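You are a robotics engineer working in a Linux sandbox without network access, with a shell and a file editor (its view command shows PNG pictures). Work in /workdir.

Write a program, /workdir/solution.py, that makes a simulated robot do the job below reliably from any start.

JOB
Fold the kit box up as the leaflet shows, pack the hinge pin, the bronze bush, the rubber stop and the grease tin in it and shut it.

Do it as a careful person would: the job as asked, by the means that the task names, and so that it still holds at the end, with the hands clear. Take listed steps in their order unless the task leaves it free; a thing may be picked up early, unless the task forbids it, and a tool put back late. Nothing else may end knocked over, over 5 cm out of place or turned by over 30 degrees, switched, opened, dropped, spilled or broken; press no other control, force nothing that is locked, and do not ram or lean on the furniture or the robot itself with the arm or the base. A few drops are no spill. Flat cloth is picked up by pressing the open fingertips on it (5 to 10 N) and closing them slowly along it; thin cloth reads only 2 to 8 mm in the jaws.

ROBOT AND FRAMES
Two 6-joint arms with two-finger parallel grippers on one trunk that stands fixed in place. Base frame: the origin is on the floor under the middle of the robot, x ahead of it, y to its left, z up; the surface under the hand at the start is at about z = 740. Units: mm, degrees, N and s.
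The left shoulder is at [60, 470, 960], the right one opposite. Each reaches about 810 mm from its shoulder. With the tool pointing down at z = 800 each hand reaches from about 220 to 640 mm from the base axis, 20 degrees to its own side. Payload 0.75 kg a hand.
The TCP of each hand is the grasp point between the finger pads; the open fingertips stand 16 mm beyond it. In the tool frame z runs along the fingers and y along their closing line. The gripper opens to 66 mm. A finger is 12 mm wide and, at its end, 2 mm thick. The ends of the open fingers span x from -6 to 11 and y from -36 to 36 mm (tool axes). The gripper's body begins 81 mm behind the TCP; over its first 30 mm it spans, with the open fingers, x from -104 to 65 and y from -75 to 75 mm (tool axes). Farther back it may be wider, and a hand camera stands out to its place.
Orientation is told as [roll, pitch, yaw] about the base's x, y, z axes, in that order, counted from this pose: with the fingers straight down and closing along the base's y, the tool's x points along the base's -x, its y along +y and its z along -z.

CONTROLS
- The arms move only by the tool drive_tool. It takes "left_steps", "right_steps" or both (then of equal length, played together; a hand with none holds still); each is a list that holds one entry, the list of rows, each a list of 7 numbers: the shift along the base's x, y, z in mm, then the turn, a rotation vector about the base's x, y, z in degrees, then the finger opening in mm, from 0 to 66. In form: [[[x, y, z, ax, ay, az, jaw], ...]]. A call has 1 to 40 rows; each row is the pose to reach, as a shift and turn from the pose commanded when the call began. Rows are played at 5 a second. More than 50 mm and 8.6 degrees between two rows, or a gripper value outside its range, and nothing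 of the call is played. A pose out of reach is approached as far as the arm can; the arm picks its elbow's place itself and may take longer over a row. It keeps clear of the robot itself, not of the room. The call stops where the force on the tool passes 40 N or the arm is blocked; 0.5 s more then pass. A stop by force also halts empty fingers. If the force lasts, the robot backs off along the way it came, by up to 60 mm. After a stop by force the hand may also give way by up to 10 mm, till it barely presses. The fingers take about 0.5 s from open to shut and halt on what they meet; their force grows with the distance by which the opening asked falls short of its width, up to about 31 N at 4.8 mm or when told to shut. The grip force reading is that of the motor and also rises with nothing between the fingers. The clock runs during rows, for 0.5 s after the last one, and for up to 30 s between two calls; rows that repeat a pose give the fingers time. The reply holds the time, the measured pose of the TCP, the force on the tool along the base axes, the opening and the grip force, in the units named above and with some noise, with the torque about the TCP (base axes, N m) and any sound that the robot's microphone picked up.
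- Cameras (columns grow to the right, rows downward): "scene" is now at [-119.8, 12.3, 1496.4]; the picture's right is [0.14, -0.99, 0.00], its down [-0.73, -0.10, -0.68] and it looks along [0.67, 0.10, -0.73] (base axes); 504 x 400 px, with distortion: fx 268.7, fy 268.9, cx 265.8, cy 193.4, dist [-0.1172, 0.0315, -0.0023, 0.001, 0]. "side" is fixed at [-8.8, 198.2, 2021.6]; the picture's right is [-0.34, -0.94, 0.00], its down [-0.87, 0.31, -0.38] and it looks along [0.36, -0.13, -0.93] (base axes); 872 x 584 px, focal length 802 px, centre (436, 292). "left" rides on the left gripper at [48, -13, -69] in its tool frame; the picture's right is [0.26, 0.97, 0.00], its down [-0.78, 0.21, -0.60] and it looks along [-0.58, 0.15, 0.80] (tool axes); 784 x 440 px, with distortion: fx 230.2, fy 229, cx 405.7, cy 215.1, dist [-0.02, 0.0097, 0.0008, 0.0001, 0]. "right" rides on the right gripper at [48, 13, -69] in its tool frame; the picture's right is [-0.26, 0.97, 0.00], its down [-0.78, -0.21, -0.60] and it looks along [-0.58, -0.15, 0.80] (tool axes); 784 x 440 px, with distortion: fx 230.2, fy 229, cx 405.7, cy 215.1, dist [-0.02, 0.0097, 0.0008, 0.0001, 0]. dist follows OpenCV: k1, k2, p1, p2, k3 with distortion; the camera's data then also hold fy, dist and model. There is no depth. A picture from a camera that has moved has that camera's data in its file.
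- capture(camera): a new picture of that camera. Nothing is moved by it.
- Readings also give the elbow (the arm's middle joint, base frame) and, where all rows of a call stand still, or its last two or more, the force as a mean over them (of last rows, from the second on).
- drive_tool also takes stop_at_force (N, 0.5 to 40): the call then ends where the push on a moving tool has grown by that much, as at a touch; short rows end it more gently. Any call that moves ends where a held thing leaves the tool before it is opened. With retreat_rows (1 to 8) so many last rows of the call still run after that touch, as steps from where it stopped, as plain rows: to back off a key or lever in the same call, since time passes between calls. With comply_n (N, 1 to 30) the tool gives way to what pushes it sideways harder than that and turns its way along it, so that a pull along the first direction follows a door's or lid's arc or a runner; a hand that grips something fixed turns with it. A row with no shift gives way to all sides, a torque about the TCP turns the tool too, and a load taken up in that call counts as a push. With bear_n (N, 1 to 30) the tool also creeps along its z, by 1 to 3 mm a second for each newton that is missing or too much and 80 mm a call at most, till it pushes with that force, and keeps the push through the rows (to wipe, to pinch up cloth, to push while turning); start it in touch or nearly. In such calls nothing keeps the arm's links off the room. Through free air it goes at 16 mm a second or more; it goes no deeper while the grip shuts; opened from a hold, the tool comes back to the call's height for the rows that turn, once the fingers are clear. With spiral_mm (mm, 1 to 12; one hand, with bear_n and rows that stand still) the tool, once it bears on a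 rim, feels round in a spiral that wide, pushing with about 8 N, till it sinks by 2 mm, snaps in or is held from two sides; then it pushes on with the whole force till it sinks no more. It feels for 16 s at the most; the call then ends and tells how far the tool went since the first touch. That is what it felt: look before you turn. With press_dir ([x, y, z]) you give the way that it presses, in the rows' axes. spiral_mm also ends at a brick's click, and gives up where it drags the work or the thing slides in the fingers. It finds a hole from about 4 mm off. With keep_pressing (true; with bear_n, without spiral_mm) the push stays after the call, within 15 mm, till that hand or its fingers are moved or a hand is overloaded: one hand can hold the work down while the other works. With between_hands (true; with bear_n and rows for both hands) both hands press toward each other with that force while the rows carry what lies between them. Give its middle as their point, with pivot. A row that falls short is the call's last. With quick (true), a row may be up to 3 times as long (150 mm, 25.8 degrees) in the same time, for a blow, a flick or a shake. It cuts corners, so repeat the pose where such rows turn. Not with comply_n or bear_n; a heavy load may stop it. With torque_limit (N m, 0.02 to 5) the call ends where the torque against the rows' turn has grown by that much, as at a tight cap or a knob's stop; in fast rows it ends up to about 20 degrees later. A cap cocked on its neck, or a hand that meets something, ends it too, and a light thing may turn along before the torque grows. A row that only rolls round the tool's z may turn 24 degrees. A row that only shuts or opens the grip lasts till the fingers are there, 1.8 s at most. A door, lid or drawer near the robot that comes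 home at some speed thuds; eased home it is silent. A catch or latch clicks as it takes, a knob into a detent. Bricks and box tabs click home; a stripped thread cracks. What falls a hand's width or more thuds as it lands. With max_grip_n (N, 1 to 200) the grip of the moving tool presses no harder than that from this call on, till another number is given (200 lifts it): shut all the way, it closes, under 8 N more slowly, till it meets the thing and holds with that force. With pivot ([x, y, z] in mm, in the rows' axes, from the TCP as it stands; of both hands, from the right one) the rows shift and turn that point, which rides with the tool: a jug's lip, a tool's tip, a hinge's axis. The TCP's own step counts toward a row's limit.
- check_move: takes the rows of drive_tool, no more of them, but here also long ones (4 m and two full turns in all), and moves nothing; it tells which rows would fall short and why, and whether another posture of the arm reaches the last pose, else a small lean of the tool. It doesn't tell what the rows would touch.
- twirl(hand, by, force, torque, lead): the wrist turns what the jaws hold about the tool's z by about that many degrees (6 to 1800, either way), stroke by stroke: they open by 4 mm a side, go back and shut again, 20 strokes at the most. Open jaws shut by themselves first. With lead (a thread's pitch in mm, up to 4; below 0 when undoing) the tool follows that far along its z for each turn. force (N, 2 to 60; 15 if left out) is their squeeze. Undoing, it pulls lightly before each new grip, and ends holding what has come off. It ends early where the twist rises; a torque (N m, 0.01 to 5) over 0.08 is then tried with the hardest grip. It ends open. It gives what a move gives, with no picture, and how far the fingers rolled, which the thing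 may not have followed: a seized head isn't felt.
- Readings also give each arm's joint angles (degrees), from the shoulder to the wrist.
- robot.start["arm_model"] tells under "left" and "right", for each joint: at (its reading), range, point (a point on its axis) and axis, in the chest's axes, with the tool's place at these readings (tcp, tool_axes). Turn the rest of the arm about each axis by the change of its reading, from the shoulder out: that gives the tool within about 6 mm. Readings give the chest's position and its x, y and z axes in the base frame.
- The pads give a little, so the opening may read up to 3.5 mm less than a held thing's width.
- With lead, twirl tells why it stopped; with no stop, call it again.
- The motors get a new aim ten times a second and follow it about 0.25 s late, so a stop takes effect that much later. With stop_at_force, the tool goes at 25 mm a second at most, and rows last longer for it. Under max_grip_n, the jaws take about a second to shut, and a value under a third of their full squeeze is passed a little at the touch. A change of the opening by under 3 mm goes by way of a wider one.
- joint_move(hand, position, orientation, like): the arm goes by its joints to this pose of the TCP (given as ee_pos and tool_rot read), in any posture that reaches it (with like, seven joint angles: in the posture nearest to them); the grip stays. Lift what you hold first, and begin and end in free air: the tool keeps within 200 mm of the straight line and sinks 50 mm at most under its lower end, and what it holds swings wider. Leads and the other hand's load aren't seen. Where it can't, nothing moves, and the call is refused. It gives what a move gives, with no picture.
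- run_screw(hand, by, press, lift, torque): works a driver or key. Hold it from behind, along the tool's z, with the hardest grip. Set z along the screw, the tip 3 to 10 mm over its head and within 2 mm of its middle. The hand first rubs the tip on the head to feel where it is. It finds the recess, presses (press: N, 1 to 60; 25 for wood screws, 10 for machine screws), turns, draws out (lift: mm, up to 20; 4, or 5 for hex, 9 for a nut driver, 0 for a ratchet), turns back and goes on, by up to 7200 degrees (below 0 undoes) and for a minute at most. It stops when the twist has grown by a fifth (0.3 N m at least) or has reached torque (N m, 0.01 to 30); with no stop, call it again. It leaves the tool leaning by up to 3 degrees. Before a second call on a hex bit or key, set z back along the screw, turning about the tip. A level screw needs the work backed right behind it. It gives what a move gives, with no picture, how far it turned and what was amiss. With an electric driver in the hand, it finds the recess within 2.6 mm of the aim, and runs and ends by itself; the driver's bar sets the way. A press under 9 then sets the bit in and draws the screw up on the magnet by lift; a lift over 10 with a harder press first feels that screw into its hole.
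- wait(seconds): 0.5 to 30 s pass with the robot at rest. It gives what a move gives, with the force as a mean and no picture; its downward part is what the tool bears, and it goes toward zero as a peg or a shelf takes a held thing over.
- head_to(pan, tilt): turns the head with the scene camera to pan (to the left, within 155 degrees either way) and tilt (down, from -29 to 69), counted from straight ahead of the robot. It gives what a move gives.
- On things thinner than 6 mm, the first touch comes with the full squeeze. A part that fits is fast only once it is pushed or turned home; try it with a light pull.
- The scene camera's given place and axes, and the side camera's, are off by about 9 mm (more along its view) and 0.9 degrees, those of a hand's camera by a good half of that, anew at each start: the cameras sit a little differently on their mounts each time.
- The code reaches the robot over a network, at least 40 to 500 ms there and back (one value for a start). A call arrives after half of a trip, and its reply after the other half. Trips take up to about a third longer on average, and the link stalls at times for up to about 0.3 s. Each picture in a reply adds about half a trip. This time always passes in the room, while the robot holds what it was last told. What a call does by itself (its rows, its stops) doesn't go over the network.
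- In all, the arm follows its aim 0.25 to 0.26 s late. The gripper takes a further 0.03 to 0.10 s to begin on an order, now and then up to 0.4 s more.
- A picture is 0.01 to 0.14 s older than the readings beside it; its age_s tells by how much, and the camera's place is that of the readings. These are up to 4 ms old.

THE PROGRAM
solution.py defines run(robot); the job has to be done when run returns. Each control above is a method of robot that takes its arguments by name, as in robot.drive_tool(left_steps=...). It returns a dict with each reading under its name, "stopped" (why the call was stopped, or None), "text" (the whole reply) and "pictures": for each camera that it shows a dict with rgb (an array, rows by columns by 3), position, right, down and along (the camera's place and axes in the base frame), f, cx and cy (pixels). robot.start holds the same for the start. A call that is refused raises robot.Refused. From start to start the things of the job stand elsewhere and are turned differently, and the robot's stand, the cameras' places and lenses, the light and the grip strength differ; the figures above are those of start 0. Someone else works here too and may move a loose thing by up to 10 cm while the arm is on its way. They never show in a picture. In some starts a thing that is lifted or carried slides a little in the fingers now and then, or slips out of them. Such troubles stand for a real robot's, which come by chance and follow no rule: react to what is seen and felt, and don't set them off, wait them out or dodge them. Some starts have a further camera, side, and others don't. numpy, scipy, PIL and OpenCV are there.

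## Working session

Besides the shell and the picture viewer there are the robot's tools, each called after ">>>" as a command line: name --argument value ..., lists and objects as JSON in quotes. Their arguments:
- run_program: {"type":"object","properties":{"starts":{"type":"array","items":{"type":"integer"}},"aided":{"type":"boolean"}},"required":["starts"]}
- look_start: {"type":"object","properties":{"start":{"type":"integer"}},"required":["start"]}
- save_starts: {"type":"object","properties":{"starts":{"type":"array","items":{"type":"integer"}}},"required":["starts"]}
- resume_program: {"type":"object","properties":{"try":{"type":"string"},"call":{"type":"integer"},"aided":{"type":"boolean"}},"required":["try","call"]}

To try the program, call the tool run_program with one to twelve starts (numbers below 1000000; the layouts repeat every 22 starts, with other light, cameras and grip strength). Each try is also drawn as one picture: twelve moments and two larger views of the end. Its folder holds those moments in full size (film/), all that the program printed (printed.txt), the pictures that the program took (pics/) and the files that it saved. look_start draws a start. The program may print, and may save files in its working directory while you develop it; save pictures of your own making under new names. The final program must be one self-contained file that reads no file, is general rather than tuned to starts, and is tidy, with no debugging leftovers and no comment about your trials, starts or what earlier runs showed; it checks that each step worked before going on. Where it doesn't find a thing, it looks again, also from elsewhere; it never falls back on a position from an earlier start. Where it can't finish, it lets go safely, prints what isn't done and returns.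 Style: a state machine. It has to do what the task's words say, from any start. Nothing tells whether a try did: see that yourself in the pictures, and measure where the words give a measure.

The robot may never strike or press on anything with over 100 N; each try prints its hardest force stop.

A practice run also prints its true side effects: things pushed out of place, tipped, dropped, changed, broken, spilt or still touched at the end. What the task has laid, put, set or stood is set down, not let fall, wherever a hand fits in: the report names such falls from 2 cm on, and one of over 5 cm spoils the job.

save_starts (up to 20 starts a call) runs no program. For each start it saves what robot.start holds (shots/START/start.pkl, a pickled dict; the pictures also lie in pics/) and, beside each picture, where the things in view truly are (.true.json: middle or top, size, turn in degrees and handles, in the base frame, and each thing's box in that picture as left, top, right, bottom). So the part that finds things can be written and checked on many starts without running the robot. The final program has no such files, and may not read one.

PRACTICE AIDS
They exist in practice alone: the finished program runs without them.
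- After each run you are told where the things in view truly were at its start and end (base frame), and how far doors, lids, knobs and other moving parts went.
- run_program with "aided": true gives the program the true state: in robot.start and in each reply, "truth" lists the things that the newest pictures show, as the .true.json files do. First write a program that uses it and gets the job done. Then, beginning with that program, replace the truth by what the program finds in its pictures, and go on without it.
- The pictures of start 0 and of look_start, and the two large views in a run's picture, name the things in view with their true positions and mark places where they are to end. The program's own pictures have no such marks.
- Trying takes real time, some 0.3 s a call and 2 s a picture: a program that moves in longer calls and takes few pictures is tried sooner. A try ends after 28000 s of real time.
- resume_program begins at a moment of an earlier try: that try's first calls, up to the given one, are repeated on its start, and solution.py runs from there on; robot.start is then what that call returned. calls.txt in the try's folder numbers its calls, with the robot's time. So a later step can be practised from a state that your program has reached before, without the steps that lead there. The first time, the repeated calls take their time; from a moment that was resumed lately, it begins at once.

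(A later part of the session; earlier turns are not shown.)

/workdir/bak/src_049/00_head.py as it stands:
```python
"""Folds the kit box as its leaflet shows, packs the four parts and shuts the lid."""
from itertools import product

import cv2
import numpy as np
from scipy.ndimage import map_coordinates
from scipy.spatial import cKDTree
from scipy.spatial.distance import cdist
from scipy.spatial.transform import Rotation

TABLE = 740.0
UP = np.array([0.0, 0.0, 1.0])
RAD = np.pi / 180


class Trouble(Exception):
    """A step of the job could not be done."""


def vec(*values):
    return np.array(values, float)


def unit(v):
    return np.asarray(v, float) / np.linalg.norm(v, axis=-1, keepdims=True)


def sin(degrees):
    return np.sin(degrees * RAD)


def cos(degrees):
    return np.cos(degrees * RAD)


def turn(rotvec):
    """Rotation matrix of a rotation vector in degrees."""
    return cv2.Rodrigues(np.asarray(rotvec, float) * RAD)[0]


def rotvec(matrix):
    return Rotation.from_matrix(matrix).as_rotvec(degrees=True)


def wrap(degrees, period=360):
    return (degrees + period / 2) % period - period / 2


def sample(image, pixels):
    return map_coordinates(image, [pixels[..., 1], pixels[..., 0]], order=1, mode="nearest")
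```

```bash
cd /workdir && cat src/00_head.py src/10_arm.py src/20_card.py
```

```text
"""Folds the kit box as its leaflet shows, packs the four parts and shuts the lid."""
import re
from collections import namedtuple
from functools import partial
from itertools import product

import cv2
import numpy as np
from scipy.ndimage import map_coordinates
from scipy.spatial import cKDTree
from scipy.spatial.distance import cdist
from scipy.spatial.transform import Rotation

TABLE = 740.0
UP = np.array([0.0, 0.0, 1.0])
RAD = np.pi / 180


class Trouble(Exception):
    """A step of the job could not be done."""


def vec(*values):
    return np.array(values, float)


def unit(v):
    return np.asarray(v, float) / np.linalg.norm(v, axis=-1, keepdims=True)


def sin(degrees):
    return np.sin(degrees * RAD)


def cos(degrees):
    return np.cos(degrees * RAD)


def turn(rotvec):
    """Rotation matrix of a rotation vector in degrees."""
    return cv2.Rodrigues(np.asarray(rotvec, float) * RAD)[0]


def rotvec(matrix):
    return Rotation.from_matrix(matrix).as_rotvec(degrees=True)


def wrap(degrees, period=360):
    return (degrees + period / 2) % period - period / 2


def sample(image, pixels):
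    return map_coordinates(image, [pixels[..., 1], pixels[..., 0]], order=1, mode="nearest")


def block(xs, ys, zs, spacing=18):
    axes = [np.linspace(low, high, int((high - low) / spacing) + 2) for low, high in (xs, ys, zs)]
    return np.stack(np.meshgrid(*axes), -1).reshape(-1, 3)


# ---------------------------------------------------------------- arms

TIP = vec(4.1, 0, 16)
UPPER_ARM, FOREARM, HAND_LENGTH = np.hypot(59.55, 300), 300.0, 199.7
LINKS = np.array([[0, 0, 0], [59.55, 0, 300], [200, 0, 0], [100, 0, 0], [105, 0, 0], [94.7, 0, 0]])
FLANGE = np.array([[0, 0, 1], [0, 1, 0], [-1, 0, 0.0]])
DOWNWARD = np.diag([-1.0, 1, -1])
JOINT_RANGE = np.array([[-175, -104, 2, -175, -105, -175], [175, 70, 178, 175, 126, 175.0]])
FRICTION = vec(0.2, 0.62, 0.42, 0.11, 0.1, 0.3)
SAG = vec(0, 0.135, 0.16, 0.4, 0.3, 0)
STIFFNESS = vec(45, 260, 230, 55, 40, 15) * 1000 * RAD


class Pose:
    """Place of the point midway between the fingertips, the tool's axes, the jaw opening and the force to exert."""

    def __init__(self, tip, axes, jaw, push=(0, 0, 0)):
        self.tip, self.axes, self.jaw, self.push = np.asarray(tip, float), axes, float(jaw), np.asarray(push, float)

    @property
    def tcp(self):
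        return self.tip - self.axes @ TIP

    def shifted(self, by):
        return Pose(self.tip + by, self.axes, self.jaw, self.push)

    def with_jaw(self, jaw):
        return Pose(self.tip, self.axes, jaw, self.push)

    def pushing(self, push=(0, 0, 0)):
        return Pose(self.tip, self.axes, self.jaw, push)

    def toward(self, other, part):
        swing = rotvec(other.axes @ self.axes.T)
        return Pose(self.tip + part * (other.tip - self.tip), turn(swing * part) @ self.axes,
                    self.jaw + part * (other.jaw - self.jaw), self.push + part * (other.push - self.push))


def tool_axes(along, camera_side):
    """Tool axes with the fingers pointing `along` and the hand camera toward `camera_side`."""
    z = unit(along)
    y = unit(np.cross(z, camera_side))
    return np.stack([np.cross(y, z), y, z], 1)


class Arm:
    """Kinematics of one arm, and what is known of the errors of its readings."""

    def __init__(self, name, reply):
        self.name, self.side = name, 1 if name == "left" else -1
        self.shoulder = vec(60, 470 * self.side, 960)
        self.errors = np.zeros(18)
        self.mount_error = np.zeros(6)
        self.sliding = np.zeros(6)
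        self.lag = np.zeros(6)
        self.read(reply)
        self.aim = self.joints.copy()
        self.command = self.goal = pose = self.pose
        picture = reply["pictures"][name]
        self.mount = (pose.axes.T @ (picture["position"] - pose.tcp),
                      pose.axes.T @ np.stack([picture[k] for k in ("right", "down", "along")], 1))

    def read(self, reply):
        axes = Rotation.from_euler("xyz", reply[self.name + "_tool_rot"], degrees=True).as_matrix() * vec(-1, 1, -1)
        self.joints = self.solve(Pose(reply[self.name + "_ee_pos"] + axes @ TIP, axes, 0))
        self.opening = reply[self.name + "_opening"]
        self.force = np.array(reply.get(self.name + "_mean force", reply[self.name + "_ft_force"]))

    def chain(self, q):
        """Points on and directions of the joint axes, then the TCP and the tool's axes."""
        s = self.side
        local = np.array([[0, 0, -s], [0, 1, 0], [0, 1, 0], [-s, 0, 0], [0, 1, 0], [-s, 0, 0.0]])
        frame, at, points, axes = np.eye(3), self.shoulder, [], []
        for axis, angle, link in zip(local, q - vec(0, 0, 90, 0, 0, 0), LINKS):
            points.append(at)
            axes.append(frame @ axis)
            frame = frame @ turn(axis * angle)
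            at = at + frame @ link
        return np.array(points), np.array(axes), at, frame @ FLANGE

    def pose_at(self, q, jaw):
        tcp, axes = self.chain(q)[2:]
        return Pose(tcp + axes @ TIP, axes, jaw)

    def solve(self, pose):
        """Joint angles for a pose; one beyond reach gives the stretched arm."""
        wrist = pose.tcp - HAND_LENGTH * pose.axes[:, 2] - self.shoulder
        span = np.linalg.norm(wrist)
        heading = np.arctan2(wrist[1], wrist[0]) / RAD
        at_shoulder = np.arccos(min(1, (UPPER_ARM ** 2 + span ** 2 - FOREARM ** 2) / (2 * UPPER_ARM * span)))
        at_elbow = np.arccos(max(-1, (UPPER_ARM ** 2 + FOREARM ** 2 - span ** 2) / (2 * UPPER_ARM * FOREARM)))
        crook = np.arctan2(300, 59.55)
        lift = (crook - np.arcsin(wrist[2] / span) - at_shoulder) / RAD
        bend = 270 - (crook + at_elbow) / RAD
        m = (turn(UP * heading) @ turn([0, lift + bend - 90, 0])).T @ pose.axes @ FLANGE.T
        return vec(-self.side * heading, lift, bend, -self.side * np.arctan2(m[1, 0], -m[2, 0]) / RAD,
                   np.arccos(np.clip(m[0, 0], -1, 1)) / RAD, -self.side * np.arctan2(m[0, 1], m[0, 2]) / RAD)

    def room(self, pose):
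        """Degrees to spare at the tightest joint, counting a stretched elbow and a straight wrist."""
        q = self.solve(pose)
        return min((q - JOINT_RANGE[0]).min(), (JOINT_RANGE[1] - q).min(), (q[2] - 18) / 2, q[4] - 8)

    def eased(self, pose):
        """The pose, leaned toward the shoulder as far as is needed to reach it."""
        lean = turn(2 * unit(np.cross(UP, self.shoulder - pose.tip)))
        for _ in range(20):
            if self.solve(pose)[2] > 26:
                break
            pose = Pose(pose.tip, lean @ pose.axes, pose.jaw, pose.push)
        return pose

    def weight(self, q):
        """Torques of the arm's own weight about its joints."""
        points, axes, tcp, tool = self.chain(q)
        hand = points[4] + 0.45 * (tcp - points[4]) - 15 * tool[:, 0]
        torque = np.zeros(6)
        for joints, mass, centre in ((2, 0.8, points[1:3].mean(0)), (4, 0.75, points[[2, 4]].mean(0)), (6, 1.0, hand)):
            moment = np.cross(centre - points[:joints], -0.00981 * mass * UP)
            torque[:joints] += (axes[:joints] * moment).sum(1)
        return torque

    def error_basis(self, q):
        """Joint errors per unit of offset, of play and of bending under the arm's own weight."""
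        torque = self.weight(q)
        return np.hstack([np.eye(6), np.diag(np.tanh(torque / 0.08)), np.diag(torque)])

    def true_joints(self, q):
        return q + self.error_basis(q) @ self.errors

    @property
    def pose(self):
        """Where the hand truly is."""
        return self.pose_at(self.true_joints(self.joints), self.opening)

    def levers(self, pose):
        """Joint torques per unit of force at the fingertips."""
        points, axes = self.chain(self.solve(pose))[:2]
        return np.cross(axes, pose.tip - points)

    def command_for(self, pose):
        """The pose to ask for next, so that the hand truly comes to `pose`."""
        q = self.solve(pose)
        q = q - self.error_basis(q - self.errors[:6]) @ self.errors + self.levers(pose) @ pose.push / STIFFNESS
        self.sliding = np.clip(self.sliding + (q + self.lag - self.aim) / 0.2, -1, 1)
        self.aim, self.goal = q + self.lag, pose
        return self.pose_at(self.aim + FRICTION * self.sliding - SAG * self.weight(q), pose.jaw)

    def halted(self):
        """After a stop the hand is told to stay where it is."""
        self.aim, self.sliding = self.joints + self.lag, np.zeros(6)
        self.command = self.pose_at(self.joints - SAG * self.weight(self.joints), self.goal.jaw)
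        self.goal = self.pose.with_jaw(self.goal.jaw)

    def miss(self):
        """The way from where the fingertips are to where they were sent."""
        return self.goal.tip - self.pose.tip

    def force_for(self, way):
        """The force that bends the arm by that way."""
        levers = self.levers(self.goal)
        return np.linalg.solve(levers.T @ (levers * RAD / STIFFNESS[:, None]), way)

    def learn_lag(self, gain):
        """In free air: takes note of how far the joints fell short."""
        self.lag = np.clip(self.lag + gain * np.clip(self.aim - self.lag - self.joints, -1, 1), -1, 1)


class Body:
    """Moves the two arms along lists of true poses."""

    def __init__(self, robot):
        self.robot = robot
        self.left, self.right = Arm("left", robot.start), Arm("right", robot.start)
        self.arms = (self.left, self.right)
        self.heard, self.load = "", None

    def take(self, reply):
        for arm in self.arms:
            arm.read(reply)
        self.heard += reply["text"]
        SPY.calls.append({a.name: dict(n=SPY.n, t=reply["t"], q=a.joints, aim=a.aim, cmd=a.solve(a.command), s=a.sliding, F=a.force, T=reply[a.name + '_ft_torque'], P=(a.command.tip, a.command.axes), lag=a.lag.copy(), jaw=a.opening) for a in self.arms})  # DEV

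    def play(self, tracks, **options):
        """Plays one pose a row for each arm in `tracks`."""
        rows, origin = {arm: [] for arm in tracks}, []
        for i in range(max(map(len, tracks.values()))):
            last = {arm: rows[arm][-1] if rows[arm] else arm.command for arm in tracks}
            ahead = {arm: arm.command_for(track[min(i, len(track) - 1)]) for arm, track in tracks.items()}
            parts = max(steps_between(last[arm], ahead[arm], 45, 8.4) for arm in tracks)
            origin += [i] * parts
            for arm in tracks:
                rows[arm] += [last[arm].toward(ahead[arm], k / parts) for k in range(1, parts + 1)]
        for first in range(0, len(origin), 40):
            steps = {}
            for arm in tracks:
                chunk, base = rows[arm][first:first + 40], arm.command
                steps[arm.name + "_steps"] = [[np.r_[p.tcp - base.tcp, rotvec(p.axes @ base.axes.T),
                                                     np.clip(p.jaw, 0, 66)].round(3).tolist() for p in chunk]]
                arm.command = chunk[-1]
            reply = self.robot.drive_tool(**steps, **options)
            self.take(reply)
            if reply["stopped"] or "out of reach" in reply["text"]:
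                for arm in tracks:
                    arm.halted()
                row = re.search(r"stopped in row (\d+).*left the tool", reply["text"])
                if not row or self.load:
                    raise Trouble(reply["stopped"] or "a pose was out of reach")
                done = origin[first + int(row[1]) - 1]
                return self.play({arm: track[done:] or track[-1:] for arm, track in tracks.items()}, **options)

    def move(self, arm, poses, step=20, rest=1, **options):
        """Goes through the poses in straight lines, `step` mm a row."""
        self.play({arm: straight(arm.goal, poses, step) + [poses[-1]] * rest}, **options)

    def go(self, arm, pose):
        """Goes through free air by the joints, after which the commanded pose is known exactly."""
        command = arm.command_for(pose)
        angles = Rotation.from_matrix(command.axes @ DOWNWARD).as_euler("xyz", degrees=True)
        self.take(self.robot.joint_move(hand=arm.name, position=command.tcp.tolist(), orientation=angles.tolist()))
        arm.command = command

    def wait(self, seconds):
        self.take(self.robot.wait(seconds=seconds))

    def settle(self, arm, within=2.0):
        """In free air: makes up for what the hand fell short of its goal."""
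        for _ in range(4):
            if np.linalg.norm(arm.miss()) < within:
                break
            short = 0.7 * arm.miss()
            arm.command = arm.command.shifted(-short)
            arm.aim = arm.aim - arm.solve(arm.goal) + arm.solve(arm.goal.shifted(-short))
            self.play({arm: [arm.goal]})

    def follow(self, arm, poses, step=6, most=10, only=1):
        """Goes through the poses against what resists, pushing harder as the hand falls behind."""
        extra = np.zeros(3)
        for pose in poses:
            self.move(arm, [pose.pushing(pose.push + extra)], step, rest=0)
            SPY.trace(arm)  # DEV
            extra = extra + 0.7 * arm.force_for(arm.miss() * only) * only
            extra *= most / max(most, np.linalg.norm(extra))


def steps_between(a, b, step, swing=7.5):
    return max(1, int(np.ceil(np.linalg.norm(b.tip - a.tip) / step)),
               int(np.ceil(np.linalg.norm(rotvec(b.axes @ a.axes.T)) / swing)))


def straight(start, poses, step):
    track = []
    for a, b in zip([start] + poses, poses):
        count = steps_between(a, b, step)
        track += [a.toward(b, k / count) for k in range(1, count + 1)]
    return track


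# ---------------------------------------------------------------- the card

HALF = 1.5


def mirrored(half):
    return half + [(-u, v) for u, v in half[::-1]]


def panel_table():
    """Name: (parent, a point of the crease, way from the crease into the panel, outline).

    Flat-card coordinates: u away from the robot, v toward the lid, from the floor's middle."""
    table = {
        "floor": (None, (0, 0), (0, 1), mirrored([(91.5, -76.5), (91.5, 76.5)])),
        "front": ("floor", (0, -76.5), (0, -1), mirrored([(93, -125.5), (93, -76.5)])),
        "rim": ("front", (0, -125.5), (0, -1), mirrored([(89, -132.5), (89, -125.5)])),
        "inner": ("rim", (0, -132.5), (0, -1), mirrored([(86.5, -178), (89, -132.5)])),
        "back": ("floor", (0, 76.5), (0, 1), mirrored([(91.5, 76.5), (91.5, 125.5)])),
        "lid": ("back", (0, 125.5), (0, 1), mirrored([(88, 125.5), (88, 268.5)])),
        "flap": ("lid", (0, 268.5), (0, 1), mirrored([(83, 268.5), (71, 308.5)])),
    }
    for name, s in (("near", -1), ("far", 1)):
        for part, parent, crease, way, outline in (
                ("side", "floor", (91.5, 0), (1, 0), [(91.5, -73), (141, -73), (141, 73), (91.5, 73)]),
                ("front ear", name + " side", (117, -73), (0, -1),
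                 [(95, -133), (129.5, -133), (139.5, -114), (139.5, -73), (95, -73)]),
                ("back ear", name + " side", (117, 73), (0, 1),
                 [(95, 73), (139.5, 73), (139.5, 110), (129.5, 129), (95, 129)]),
                ("wing", "lid", (87, 197), (1, 0),
                 [(87, 131.3), (100, 135.3), (110, 144.5), (119, 158.5), (128.3, 176), (128.3, 246.3), (87, 261.3)])):
            table[f"{name} {part}"] = (parent, (s * crease[0], crease[1]), (s * way[0], way[1]),
                                       [(s * u, v) for u, v in outline][::s])
    return table


class Panel:
    """One stiff piece of the card, with points along its cut edges."""

    def __init__(self, name, parent, crease, way, outline):
        self.name, self.parent = name, parent
        self.crease, self.way = vec(*crease, 0), vec(*way, 0)
        self.axis = np.cross(self.way, UP)
        self.corners = np.array([(u, v, 0.0) for u, v in outline])
        self.sides = np.roll(self.corners, -1, 0) - self.corners
        self.normals = np.cross(unit(self.sides), UP)
        self.depth, self.width = np.ptp(self.corners @ self.way), np.ptp(self.corners @ self.axis)
        grid = block(*zip(self.corners.min(0), self.corners.max(0)), spacing=12)[::2]
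        self.grid = np.vstack([self.corners, grid[self.covers(grid, 0.1)]])

    def covers(self, points, margin=0.0):
        return (points @ self.normals.T - (self.corners * self.normals).sum(1)).max(-1) < margin

    def border(self, spacing):
        points, normals = [], []
        for corner, side, normal in zip(self.corners, self.sides, self.normals):
            length = np.linalg.norm(side)
            for along in np.arange(3, length - 2, spacing):
                points.append(corner + side * along / length)
                normals.append(normal)
        points, normals = np.array(points), np.array(normals)
        if self.name == "inner":
            points[(normals[:, 1] < -0.9) & (np.abs(np.abs(points[:, 0]) - 50.5) < 17), 1] -= 3
        return points, normals


PANELS = {name: Panel(name, *row) for name, row in panel_table().items()}
CREASES = [name for name in PANELS if name != "floor"]


def card_edges(spacing=4):
    """Points on all panel borders: their panel, place, outward normal and whether they lie on a crease."""
    owner, points, normals, creased = [], [], [], []
    for index, panel in enumerate(PANELS.values()):
        at, out = panel.border(spacing)
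        shared = np.zeros(len(at), bool)
        for child in PANELS.values():
            if child.parent == panel.name:
                shared |= child.covers(at + 0.5 * out)
        at, out = at[~shared], out[~shared]
        owner += [index] * len(at)
        points.append(at)
        normals.append(out)
        creased.append((out @ panel.way < -0.99) & (panel.parent is not None))
    return np.array(owner), np.vstack(points), np.vstack(normals), np.concatenate(creased)


EDGE_OWNER, EDGE_POINTS, EDGE_NORMALS, EDGE_CREASED = card_edges()


class Card:
    """Where the card lies and how far each crease is folded; `hand` is -1 with the lid to the right."""

    def __init__(self, x, y, yaw, hand):
        self.state = np.r_[x, y, yaw, np.zeros(len(CREASES))]
        self.hand = hand

    def __getitem__(self, crease):
        return self.state[3 + CREASES.index(crease)]

    def __setitem__(self, crease, angle):
        self.state[3 + CREASES.index(crease)] = angle

    def folded(self, angles=()):
        """A copy with some creases at other angles."""
        other = Card(0, 0, 0, self.hand)
        other.state = self.state.copy()
        for crease, angle in dict(angles).items():
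            other[crease] = angle
        return other

    def moved(self, place):
        other = self.folded()
        other.state[:3] = place
        return other

    @property
    def axes(self):
        return turn(UP * self.state[2]) * vec(1, self.hand, 1)

    def at(self, u, v, height):
        """Base-frame place of a point given from the floor's middle and above the table."""
        return vec(*self.state[:2], TABLE) + self.axes @ vec(u, v, height)

    def frames(self):
        """For each panel the (matrix, shift) that takes its flat coordinates to the base frame."""
        frames = {"floor": (self.axes, self.at(0, 0, HALF))}
        for name, angle in zip(CREASES, self.state[3:]):
            panel = PANELS[name]
            matrix, shift = frames[panel.parent]
            fold = turn(panel.axis * angle)
            frames[name] = (matrix @ fold, shift + matrix @ (panel.crease - fold @ panel.crease))
        return frames

    def point(self, name, u, v, lift=0.0):
        matrix, shift = self.frames()[name]
        return matrix @ vec(u, v, lift) + shift

    def edges(self):
        """Edge points, their outward normals and their panels' face normals in the base frame."""
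        matrices, shifts = (np.array(x)[EDGE_OWNER] for x in zip(*self.frames().values()))
        return (np.einsum("nij,nj->ni", matrices, EDGE_POINTS) + shifts,
                np.einsum("nij,nj->ni", matrices, EDGE_NORMALS), matrices[:, :, 2])

    def surface(self):
        return np.vstack([PANELS[name].grid @ matrix.T + shift for name, (matrix, shift) in self.frames().items()])

    def hits(self, eye, points, margin=0.0):
        """Per panel and point: how far beyond the point the sight line meets that panel (inf if not)."""
        rays = points - eye
        distance = np.linalg.norm(rays, axis=1)
        beyond = []
        for name, (matrix, shift) in self.frames().items():
            origin, way = (eye - shift) @ matrix, rays @ matrix
            reach = -origin[2] / (way[:, 2] + 1e-9)
            met = PANELS[name].covers(origin + reach[:, None] * way, margin) & (reach > 0)
            beyond.append(np.where(met, (reach - 1) * distance, np.inf))
        return np.array(beyond)

    def motions(self, points, owner):
        """How the points move per unit of each state variable."""
        moves = np.zeros((len(self.state), len(points), 3))
        moves[0, :, 0] = moves[1, :, 1] = 1
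        moves[2] = np.cross(UP, points - self.at(0, 0, 0)) * RAD
        frames = self.frames()
        for index, name in enumerate(PANELS):
            mine = owner == index
            while name != "floor":
                panel, (matrix, shift) = PANELS[name], frames[name]
                moves[3 + CREASES.index(name), mine] = self.hand * RAD * np.cross(
                    matrix @ panel.axis, points[mine] - matrix @ panel.crease - shift)
                name = panel.parent
        return moves
```

```bash
cd /workdir && cat src/22_parts.py src/25_room.py src/30_sight.py src/35_moves.py
```

```text
# ---------------------------------------------------------------- the parts

PART_MIDDLE = 10.0


class Part:
    """A thing to pack. `spot` is its place in the box: ahead of and to the left of the floor's middle."""

    def __init__(self, name, length, width, spot):
        self.name, self.length, self.width, self.spot = name, length, width, spot
        self.middle, self.heading, self.packed = None, 0.0, False

    def points(self):
        box = block((-self.length / 2, self.length / 2), (-self.width / 2, self.width / 2), (-8, 12), spacing=8)
        if self.length == self.width:
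            box = box[np.hypot(box[:, 0], box[:, 1]) < self.width / 2 + 2]
        return box @ turn(UP * self.heading).T + self.middle

    def holds(self):
        """The headings across which the fingers can take it, each with the width they meet."""
        if self.length == self.width:
            return [(heading, self.width) for heading in range(0, 360, 20)]
        return [(self.heading + by, width) for by, width in zip((0, 90, 180, 270), (self.width, self.length) * 2) if width < 56]


# ---------------------------------------------------------------- clearances

PLINTH_FRONT, PLINTH_TOP = 180, 881
FINGER_SECTIONS = ((16, (-1, 9.3), (0, 1.5)), (-22, (-14, 17), (3, 16)), (-45, (-21, 22), (5, 27)), (-78, (-33, 28), (5, 31)))


def finger_points():
    depth, widths, thickness = (np.array(column)[::-1] for column in zip(*FINGER_SECTIONS))
    return np.array([(x, np.interp(z, depth, y), z) for z in np.arange(16, -79, -4.0) for y in thickness.T
                     for x in np.linspace(*(np.interp(z, depth, w) for w in widths.T), 3)])


FINGER = finger_points()
HAND_BODY = np.vstack([block((-38, 22), (-75, 75), (-110, -81)), block((-104, -45), (-22, 22), (-138, -100)),
                       block((-22, 22), (-30, 30), (-218, -110)), block((38, 64), (-24, 24), (-90, -64))])


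def hand_points(pose):
    """Points on the fingers and on the gripper's body, in the base frame."""
    finger = FINGER + vec(0, pose.jaw / 2, 0)
    return [points @ pose.axes.T + pose.tcp for points in (np.vstack([finger, finger * vec(1, -1, 1)]), HAND_BODY)]


def gap_between(a, b):
    return cdist(np.vstack(hand_points(a)), np.vstack(hand_points(b))).min()


def gap_to_plinth(pose):
    points = np.vstack(hand_points(pose))
    return np.maximum(points[:, 0] - PLINTH_FRONT, points[:, 2] - PLINTH_TOP).min()


def gaps_to_card(points, card):
    """The least distance of the points from each panel's surface."""
    gaps = {}
    for name, (matrix, shift) in card.frames().items():
        panel, local = PANELS[name], (points - shift) @ matrix
        outside = (local @ panel.normals.T - (panel.corners * panel.normals).sum(1)).max(1)
        gaps[name] = np.hypot(np.maximum(outside, 0), local[:, 2]).min() - HALF
    return gaps


def swung(arm, end, obstacles, load=0):
    """A track on which the wrist turns the way its joints allow, lifted over the obstacles.

    `load` is the radius of what the fingers hold."""
    start = arm.goal
    first, last = arm.solve(start), arm.solve(end)
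    count = max(steps_between(start, end, 30, 6.5), int(np.ceil(np.abs(last - first).max() / 9)))
    track, lifts = [], []
    for part in np.arange(count + 1) / count:
        pose = arm.pose_at(first + part * (last - first), end.jaw)
        off = start.tip + part * (end.tip - start.tip) - pose.tip
        pose = pose.shifted(vec(min(0, off[0]), 0, max(0, off[2])))
        points = np.vstack([*hand_points(pose), pose.tip + block((-load, load), (-load, load), (0, 0))])
        over = cdist(points[:, :2], obstacles[:, :2]) < 22
        margin = np.where(points[:, 2:] > pose.tip[2] + 30, 22, 14)
        track.append(pose)
        lifts.append(np.max((obstacles[:, 2] + margin - points[:, 2:]) * over, initial=0))
    lifted = [arm.eased(pose.shifted(UP * max(lifts[max(0, i - 1):i + 2]))) for i, pose in enumerate(track)]
    return straight(start, lifted + [end], 40)


# ---------------------------------------------------------------- seeing

FINGER_OUTLINE = (((14.6, 11.45, -10), (9.3, 0.4, 16)), ((9.3, 0, 16), (-1, 0, 16)), ((-1, 0, 16), (-13.05, 3.1, -20)))


class View:
    """A picture with its camera, whose place can be corrected."""

    def __init__(self, picture):
        self.picture = picture
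        self.eye = np.array(picture["position"], float)
        axes = np.stack([picture[k] for k in ("right", "down", "along")], 1)
        self.axes = Rotation.from_matrix(axes).as_matrix()
        self.doubt = vec(15, 15, 15, 3, 3, 3)
        self.rgb = cv2.GaussianBlur(np.asarray(picture["rgb"], np.float32), (0, 0), 0.7)
        self.light = self.rgb.mean(2)
        self.tan = self.rgb[..., 0] - self.rgb[..., 2]
        self.hue = self.tan / (self.light + 10)

    def nudge(self, by):
        self.eye, self.axes = self.eye + by[:3], turn(by[3:]) @ self.axes

    def project(self, points):
        c = self.picture
        local = (points - self.eye) @ self.axes
        depth = np.maximum(local[..., 2], 0.35 * np.hypot(local[..., 0], local[..., 1]) + 1e-6)
        x, y = local[..., 0] / depth, local[..., 1] / depth
        k1, k2, p1, p2, k3 = c.get("dist", np.zeros(5))
        r = x * x + y * y
        bulge = 1 + r * (k1 + r * (k2 + r * k3))
        x, y = x * bulge + 2 * p1 * x * y + p2 * (r + 2 * x * x), y * bulge + p1 * (r + 2 * y * y) + 2 * p2 * x * y
        return np.stack([c["cx"] + c["f"] * x, c["cy"] + c.get("fy", c["f"]) * y], -1)

    def shows(self, pixels, border=3):
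        return ((pixels > border) & (pixels < vec(*self.light.shape[::-1]) - 1 - border)).all(-1)

    def across(self, points, along, outward):
        """Pixels of edge points and the unit normals of the edges in the picture."""
        pixels = self.project(points)
        tangent = self.project(points + 0.1 * along) - pixels
        normals = unit(tangent[:, ::-1] * vec(1, -1) + 1e-12)
        sense = ((self.project(points + 0.1 * outward) - pixels) * normals).sum(1)
        return pixels, normals * np.where(sense < 0, -1, 1)[:, None]

    def slopes(self, points, normals):
        """Pixels across each edge per mm that its point moves, and per unit that the camera is nudged."""
        pixels = self.project(points)
        per_mm = np.stack([((self.project(points + 0.1 * e) - pixels) * normals).sum(1) * 10 for e in np.eye(3)], 1)
        return per_mm, -np.hstack([per_mm, np.cross(points - self.eye, per_mm) * RAD])

    def from_above(self, xs, ys, height):
        """The picture laid on a level plane, rows along x; also which cells it shows."""
        grid = np.stack(np.broadcast_arrays(xs[:, None], ys[None, :], height), -1)
        pixels = self.project(grid).astype(np.float32)
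        return cv2.remap(self.rgb, pixels[..., 0], pixels[..., 1], cv2.INTER_LINEAR), self.shows(pixels, 1)


def peaks(response, offsets, weight=1.0):
    """Sub-pixel offset and height of the best peak in each row."""
    inner = response[:, 1:-1]
    tops = (inner >= response[:, :-2]) & (inner >= response[:, 2:])
    score = (response * weight)[:, 1:-1] * tops
    best, rows = score.argmax(1) + 1, np.arange(len(response))
    a, b, c = response[rows, best - 1], response[rows, best], response[rows, best + 1]
    shift = np.clip(0.5 * (a - c) / (a - 2 * b + c - 1e-9), -1, 1)
    return offsets[best] + shift * (offsets[1] - offsets[0]), score.max(1)


def fit_flat(view, card, reaches=(20, 10, 5, 3, 3)):
    """Moves the camera until the flat card's outline fits. Gives the fit's information matrix or None."""
    points, outward, _ = card.edges()
    beside = np.isfinite(card.hits(view.eye, points + 6 * outward)).any(0)
    points, outward = points[~beside], outward[~beside]
    points[:, 2] += np.where(((view.eye - points) * outward).sum(1) > 0, -HALF, HALF)
    along = np.cross(UP, outward)
    pixels, normals = view.across(points, along, outward)
    shown = view.shows(pixels)
    if shown.sum() < 40:
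        return None
    lit = cv2.erode(view.light, np.ones((5, 5))) > 0.22 * np.percentile(view.light, 85)
    hue, axes, total = np.where(lit, cv2.blur(view.hue, (3, 3)), np.nan), view.axes, np.zeros(6)
    span = np.arange(-2, 2.01, 1 / view.doubt[3]) * view.doubt[3]

    def contrast(tilt):
        view.axes = turn(tilt) @ axes
        moved = view.project(points[shown])
        return np.nansum(np.clip(sample(hue, moved - 6 * normals[shown]) - sample(hue, moved + 6 * normals[shown]), -0.5, 0.5))

    total[3:] = max((axes @ vec(a, b, 0) for a in span for b in span), key=contrast)
    view.axes = turn(total[3:]) @ axes
    for reach in reaches:
        pixels, normals = view.across(points, along, outward)
        offsets = np.arange(-reach - 3, reach + 3.1, 0.5)
        line = pixels[:, None] + normals[:, None] * offsets[:, None]
        tan, light, tint = (sample(image, line) for image in (view.tan, view.light, view.hue))
        plain = (tint[:, :-12] - tint[:, 12:] > 0.25) & (light[:, 12:] > 0.25 * light[:, :-12])
        found, strength = peaks(tan[:, 5:-7] - tan[:, 7:-5], offsets[6:-6], plain)
        good = view.shows(pixels) & (strength > 4)
        if good.sum() < 40:
            return None
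        slope, step, scale = view.slopes(points[good], normals[good])[1], np.zeros(6), reach
        for _ in range(6):
            weight = 1 / (1 + ((found[good] - slope @ step) / scale) ** 2)
            information = slope.T @ (slope * weight[:, None])
            step = np.linalg.solve(information + np.diag(view.doubt ** -2),
                                   slope.T @ (weight * found[good]) - total / view.doubt ** 2)
            scale = max(0.6, reach / 8, scale / 2)
        view.nudge(step)
        total += step
    close = np.abs(found[good] - slope @ step) < 0.8
    return information if close.sum() > max(40, 0.7 * good.sum()) else None


def flat_mask(card, xs, ys):
    mask = np.zeros((len(xs), len(ys)), np.float32)
    for name, (matrix, shift) in card.frames().items():
        corners = (PANELS[name].corners @ matrix.T + shift)[:, 1::-1]
        cv2.fillConvexPoly(mask, np.round((corners - (ys[0], xs[0])) / (xs[1] - xs[0]) * 16).astype(np.int32), 1, shift=4)
    return mask


def find_flat(view):
    """The flat card that best explains the tan patch on the table, and how well it does."""
    xs, ys, around = np.arange(-150, 1000, 5.0), np.arange(-750, 750, 5.0), np.arange(-340, 341, 5.0)
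    rgb, shown = view.from_above(xs, ys, TABLE + 3)
    tan = (rgb[..., 0] - rgb[..., 2]) * shown
    middle = tan[(xs > 250) & (xs < 650)][:, np.abs(ys) < 450]
    low, high = np.percentile(middle, (30, 90))
    tan = np.clip((tan - low) / (high - low + 1e-6), 0, 1).astype(np.float32)
    best = (-np.inf, None)
    for hand in (1, -1):
        for yaw in range(-88, 90, 4):
            inside = flat_mask(Card(0, 0, yaw, hand), around, around)
            ring = cv2.dilate(inside, np.ones((9, 9))) - inside
            score = cv2.matchTemplate(tan, inside / inside.sum() - ring / ring.sum(), cv2.TM_CCORR)
            row, column = np.unravel_index(score.argmax(), score.shape)
            if score.max() > best[0]:
                best = (score.max(), Card(xs[row] + 340, ys[column] + 340, yaw, hand))
    return best[1], best[0]


def fit_mount(arm, pictures):
    """Shift and turn of the hand camera on its mount, from the open fingers in its pictures; with information."""
    view = View(dict(pictures[0], rgb=np.mean([p["rgb"] for p in pictures], 0)))
    view.eye, view.axes = arm.mount
    points, along = [], []
    for s in (1, -1):
        for ends in FINGER_OUTLINE:
            a, b = (np.array(ends) + vec(0, 33, 0)) * vec(1, s, 1)
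            points += [a + (b - a) * part for part in np.linspace(0.15, 0.85, 9)]
            along += [unit(b - a) * s] * 9
    points, along = np.array(points), np.array(along)
    outward = np.cross(unit(points - view.eye), along)
    normals = view.across(points, along, outward)[1]
    shifts = np.stack(np.meshgrid(*[np.arange(-18, 18.1, 1.2)] * 3), -1).reshape(-1, 1, 3)
    pixels, shade = view.project(points - shifts), np.log(np.clip(view.light, 10, 80))
    total = np.r_[shifts[(sample(shade, pixels + 4 * normals) - sample(shade, pixels - 4 * normals)).sum(1).argmax(), 0], 0, 0, 0]
    view.nudge(total)
    prior = vec(4, 4, 5, 0.3, 0.3, 0.3) ** -2
    for reach in (8, 5, 3, 3):
        pixels, normals = view.across(points, along, outward)
        offsets = np.arange(-reach - 1, reach + 1.1, 0.5)
        light = sample(view.light, pixels[:, None] + normals[:, None] * offsets[:, None])
        found = peaks(light[:, 4:] - light[:, :-4], offsets[2:-2])[0]
        slope, step = view.slopes(points, normals)[1], np.zeros(6)
        for scale in (reach, 2, 1):
            weight = 1 / (1 + ((found - slope @ step) / scale) ** 2)
            information = slope.T @ (slope * weight[:, None]) + np.diag(prior)
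            step = np.linalg.solve(information, slope.T @ (weight * found) - prior * total)
        view.nudge(step)
        total += step
    return total, information


def hand_view(arm, picture):
    """The view of a hand camera, placed as well as the arm's errors are known."""
    view = View(picture)
    axes = view.axes @ Rotation.from_matrix(arm.mount[1]).as_matrix().T
    view.joints = arm.solve(Pose(view.eye + axes @ (TIP - arm.mount[0]), axes, 0))
    tcp, true_axes = arm.chain(arm.true_joints(view.joints))[2:]
    view.eye = tcp + true_axes @ (arm.mount[0] + arm.mount_error[:3])
    view.axes = true_axes @ turn(arm.mount_error[3:]) @ axes.T @ view.axes
    return view


ERROR_DOUBT = vec(1, 1, 1, 2, 2, 2, 0.01, 0.2, 0.2, 0.25, 0.25, 0.25, 0.01, 0.1, 0.15, 0.5, 0.5, 0.5)


def calibrate(arms, pictures, card):
    """Finds both arms' errors and the card's place from hand pictures of the flat card.

    Gives the number of pictures that fitted for each arm."""
    size = 24 * len(arms) + 3
    fixed, pull, rows, counts = np.zeros((size, size)), np.zeros(size), [], []
    fixed[-3:, -3:] = np.diag(vec(20, 20, 3) ** -2)
    for index, arm in enumerate(arms):
        joints, mount = slice(24 * index, 24 * index + 18), slice(24 * index + 18, 24 * index + 24)
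        fixed[joints, joints] = np.diag(ERROR_DOUBT ** -2)
        pull[joints] = -arm.errors / ERROR_DOUBT ** 2
        arm.mount_error, fixed[mount, mount] = fit_mount(arm, pictures[arm])
        counts.append(0)
        for picture in pictures[arm]:
            view = hand_view(arm, picture)
            eye, axes = view.eye, view.axes
            information = fit_flat(view, card)
            if information is None:
                continue
            points, spins, _, tool = arm.chain(arm.true_joints(view.joints))
            slope = np.zeros((6, size))
            slope[:, joints] = np.vstack([np.cross(spins, eye - points).T * RAD, spins.T]) @ arm.error_basis(view.joints)
            slope[:, mount] = np.kron(np.eye(2), tool)
            slope[0, -3] = slope[1, -2] = -1
            slope[:, -1] = -np.r_[np.cross(UP, eye - card.at(0, 0, 0)) * RAD, UP]
            spread = np.linalg.inv(information + 1e-4 * np.eye(6)) + np.diag(vec(0.7, 0.7, 0.5, 0.15, 0.15, 0.15) ** 2)
            rows.append((slope, np.r_[view.eye - eye, rotvec(view.axes @ axes.T)], np.linalg.inv(spread)))
            counts[-1] += 1
    trust = np.ones(len(rows))
    for _ in range(5):
        found = np.linalg.solve(fixed + sum(t * a.T @ w @ a for t, (a, _, w) in zip(trust, rows)),
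                                pull + sum(t * a.T @ w @ b for t, (a, b, w) in zip(trust, rows)))
        trust = [1 / (1 + (a @ found - b) @ w @ (a @ found - b) / 20) for a, b, w in rows]
    for a, b, w in rows: note("cal", (a @ found - b).round(1), round((a @ found - b) @ w @ (a @ found - b), 1))  # DEV
    for index, arm in enumerate(arms):
        arm.errors = arm.errors + found[24 * index:24 * index + 18]
        arm.mount_error = arm.mount_error + found[24 * index + 18:24 * index + 24]
    card.state[:3] += found[-3:]
    return counts


# ---------------------------------------------------------------- folding moves

CREASE_TORQUE = 1.0
U, V = vec(1, 0, 0), vec(0, 1, 0)


def ray(degrees):
    return vec(cos(degrees), sin(degrees))


class Stance:
    """Poses of a hand whose fingers close across a crease, told by distance from the crease and height.

    `camera` is the hand camera's side in card coordinates; the fingers point `lean` degrees away from it."""

    def __init__(self, card, panel, along, camera, lean):
        self.card, self.panel, self.camera, self.lean = card, PANELS[panel], camera, lean
        self.origin, self.outward = self.panel.crease + along * np.abs(self.panel.axis), self.panel.way

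    def pose(self, out, height, roll=0, jaw=66, finger=0, along=0, push=(0, 0)):
        """`finger` is 1 to place the outer fingertip, -1 the inner one. A roll above 0 lowers the outer finger."""
        outward, camera = self.card.axes @ self.outward, self.card.axes @ self.camera
        down = -UP * cos(roll) - outward * sin(roll)
        tip = self.card.at(*self.origin) + out * outward + (max(height, 1) + 5 * abs(sin(self.lean))) * UP + along * camera
        return Pose(tip - finger * jaw / 2 * (outward * cos(roll) - UP * sin(roll)),
                    tool_axes(down * cos(self.lean) - camera * sin(self.lean), camera), jaw, push[0] * outward + push[1] * UP)

    def place(self, pose, finger=0):
        """Distance from the crease, height and way along the crease of a fingertip."""
        outward, closing = self.card.axes @ self.outward, pose.axes[:, 1]
        tip = pose.tip + finger * np.sign(closing @ outward) * closing * pose.jaw / 2 - self.card.at(*self.origin)
        return vec(tip @ outward, tip[2] - 5 * abs(sin(self.lean)), tip @ self.card.axes @ self.camera)


def pressing(card, u, v, heading, tilt, spin):
    """Shut fingers on the card, the hand leaning toward `heading` (0: away from the robot, 90: toward the lid)."""
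    frame = turn(UP * heading) @ turn([0, tilt, 0]) @ turn(UP * spin)
    return Pose(card.at(u, v, 4 + 5 * sin(tilt) * abs(cos(spin))), tool_axes(card.axes @ -frame[:, 2], card.axes @ frame[:, 0]), 0)


def grasping(middle, heading, lean, roll, jaw):
    """Fingers on both sides of a part's middle, closing across `heading`, their ends just over what it lies on."""
    frame = turn(UP * heading) @ turn([roll, 0, 0]) @ turn([0, lean, 0])
    height = 3 + 5 * abs(sin(lean)) + jaw / 2 * abs(sin(roll)) - PART_MIDDLE
    return Pose(middle + frame[:, 2] * height / frame[2, 2], tool_axes(-frame[:, 2], frame[:, 0]), jaw)


def fold_path(stance, angles, roll):
    """The outer finger carries the panel's free edge round its crease."""
    panel, poses = stance.panel, []
    for angle in angles:
        bite = np.interp(angle, (25, 80, 110), (12, 15, 11))
        tip = vec(0, HALF) + panel.depth * ray(angle) + HALF * ray(angle - 90) - bite * ray(max(angle, 85 - roll))
        force = CREASE_TORQUE * panel.width * min(1, (angle - 20) / 90) / (panel.depth - bite)
        poses.append(stance.pose(*tip, roll, 66, 1, push=force * ray(angle + 90)))
    return poses


def ear_path(stance, last=155):
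    """The outer fingertip sweeps an ear round its crease, low down, so that the side wall hardly gives way."""
    poses = [stance.pose(42, 16, 3, 66, 1, 36)]
    for angle in (-15, 5, 25, 45, 70, 95, 120, 140, last, last):
        out, along = vec(1, 0) + 44 * ray(90 + angle) + (2 + 5 * sin(angle)) * ray(angle)
        pose = stance.pose(out, 16, np.interp(angle, (30, 120), (3, -14)), np.interp(angle, (0, 45, 95, 140), (62, 36, 26, 0)), 1, along)
        poses.append(pose.pushing(-1.2 * stance.card.axes @ (stance.outward * cos(angle) + stance.camera * sin(angle))))
    return poses


def lid_point(back, lid, lever=143):
    return vec(0, HALF) + 49 * ray(back) + lever * ray(back + lid)


def flap_grip(stance, back, lid, flap, pull=0, jaw=0):
    """The fingers clamped on the flap's edge, pulling the lid taut."""
    slope = back + lid + flap
    return stance.pose(*(lid_point(back, lid) + 25 * ray(slope)), 90 - slope, jaw, push=pull * ray(back + lid + 15))


def hoist_path(stance):
    """The fingers take the flap, swing the lid up till the back wall stands, and then fold the flap in."""
    return [stance.pose(out, height, 36, jaw, 1) for out, height, jaw in ((240, 3, 50), (221, 3, 50), (210, 14, 25))] + [
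        flap_grip(stance, *row) for row in (
            (0, 0, 54, 0), (12, 8, 40, 4), (30, 8, 30, 4), (48, 8, 20, 4), (64, 8, 8, 4), (78, 8, -4, 4), (90, 8, -15, 4),
            (75, 4, 10, 2), (60, 2, 30, 1), (45, 0, 60, 0), (42, 0, 85, 0), (40, 0, 108, 0))]


def lid_push(stance, back, lid, lever=52, push=(0, 0)):
    """The inner fingertip on the lid's back; the outer one is on the back wall once that stands."""
    tip = lid_point(back, lid, lever) + 2 * ray(back + lid - 90)
    span = tip - (2, 36) if back >= 90 else 66 * ray(110)
    return stance.pose(*tip, np.arctan2(span[1], -span[0]) / RAD, min(66, np.linalg.norm(span)), -1, push=push)


def flap_push(stance, lid, flap, push=(0, 0)):
    """The shut fingers, coming from the front wall's side, on the back of the flap."""
    out, height = lid_point(90, lid) + 25 * ray(90 + lid + flap) + 2.5 * ray(lid + flap)
    return stance.pose(-153 - out, height, 55, 0, push=push)


def roll_pose(stance, front, rim, inner, lever, roll, wall=None, push=(0, 0)):
    """The inner finger on the inner wall, `lever` from its crease; the outer one behind a front wall at `wall` degrees."""
    slope = front + rim + inner
    edge = vec(0, HALF) + 49 * ray(front) + 7 * ray(front + rim) + 45.5 * ray(slope) + HALF * ray(slope - 90)
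    tip = edge - (45.5 - lever) * ray(max(slope, 113 - roll))
    jaw = 0 if wall is None else (HALF - (tip - (0, HALF)) @ ray(wall - 90)) / (ray(-roll) @ ray(wall - 90))
    return stance.pose(*tip, roll, jaw, -1, push=push)


def raise_path(stance):
    """The shut fingers get under the inner wall's edge and carry the front wall up."""
    return [stance.pose(112, 2.5, 35, 0), stance.pose(99, 3, 35, 0)] + [
        roll_pose(stance, front, 15, inner, 32, 35, None, (-1.2, lift)) for front, inner, lift in (
            (0, 13, 2), (3, 37, 2), (18, 49, 1), (42, 49, 0), (62, 45, 0), (77, 40, -1), (88, 36, -1))]


def brake_path(stance):
    """The fingers clamp the inner wall and the rim flat and turn them, so that only the rim's crease can fold."""
    return [stance.pose(*(vec(0, HALF) + 46 * ray(front)), roll, 0, push=(0, -down)) for front, roll, down in (
        (48, 35, 0), (45, 20, 5), (38, 10, 8), (30, 0, 8), (22, -10, 8), (15, -20, 8), (12, -28, 8))]


def roll_path(stance):
    """The outer finger stands the front wall up; the inner one rolls the inner wall over and drags it down."""
    return [stance.pose(*(vec(0, HALF) + 36 * ray(front) + 2 * ray(front - 90)), 35, 66, 1, push=(-inward, 0))
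            for front, inward in ((15, 0), (40, 1), (65, 2), (88, 3))] + [
        stance.pose(2, height, roll, jaw, 1, push=(-2, -down)) for height, roll, jaw, down in (
            (36, 35, 38, 2), (33, 25, 36, 5), (29, 15, 33, 6), (21, 7, 32, 4), (15, 0, 27, 2))]


def lock_path(stance):
    """The fingers squeeze the double wall, rock it outward to lift its tabs over the floor and inward to seat them."""
    return [stance.pose(2, height, roll, max(jaw, 9), 1, push=(-1, -down)).with_jaw(jaw) for height, roll, jaw, down in (
        (11, 0, 26, 2), (10, 4, 18, 2), (10, 8, 0, 2), (10, 12, 0, 2), (10, 0, 0, 3), (10, -6, 0, 6), (10, -12, 0, 6))]
```

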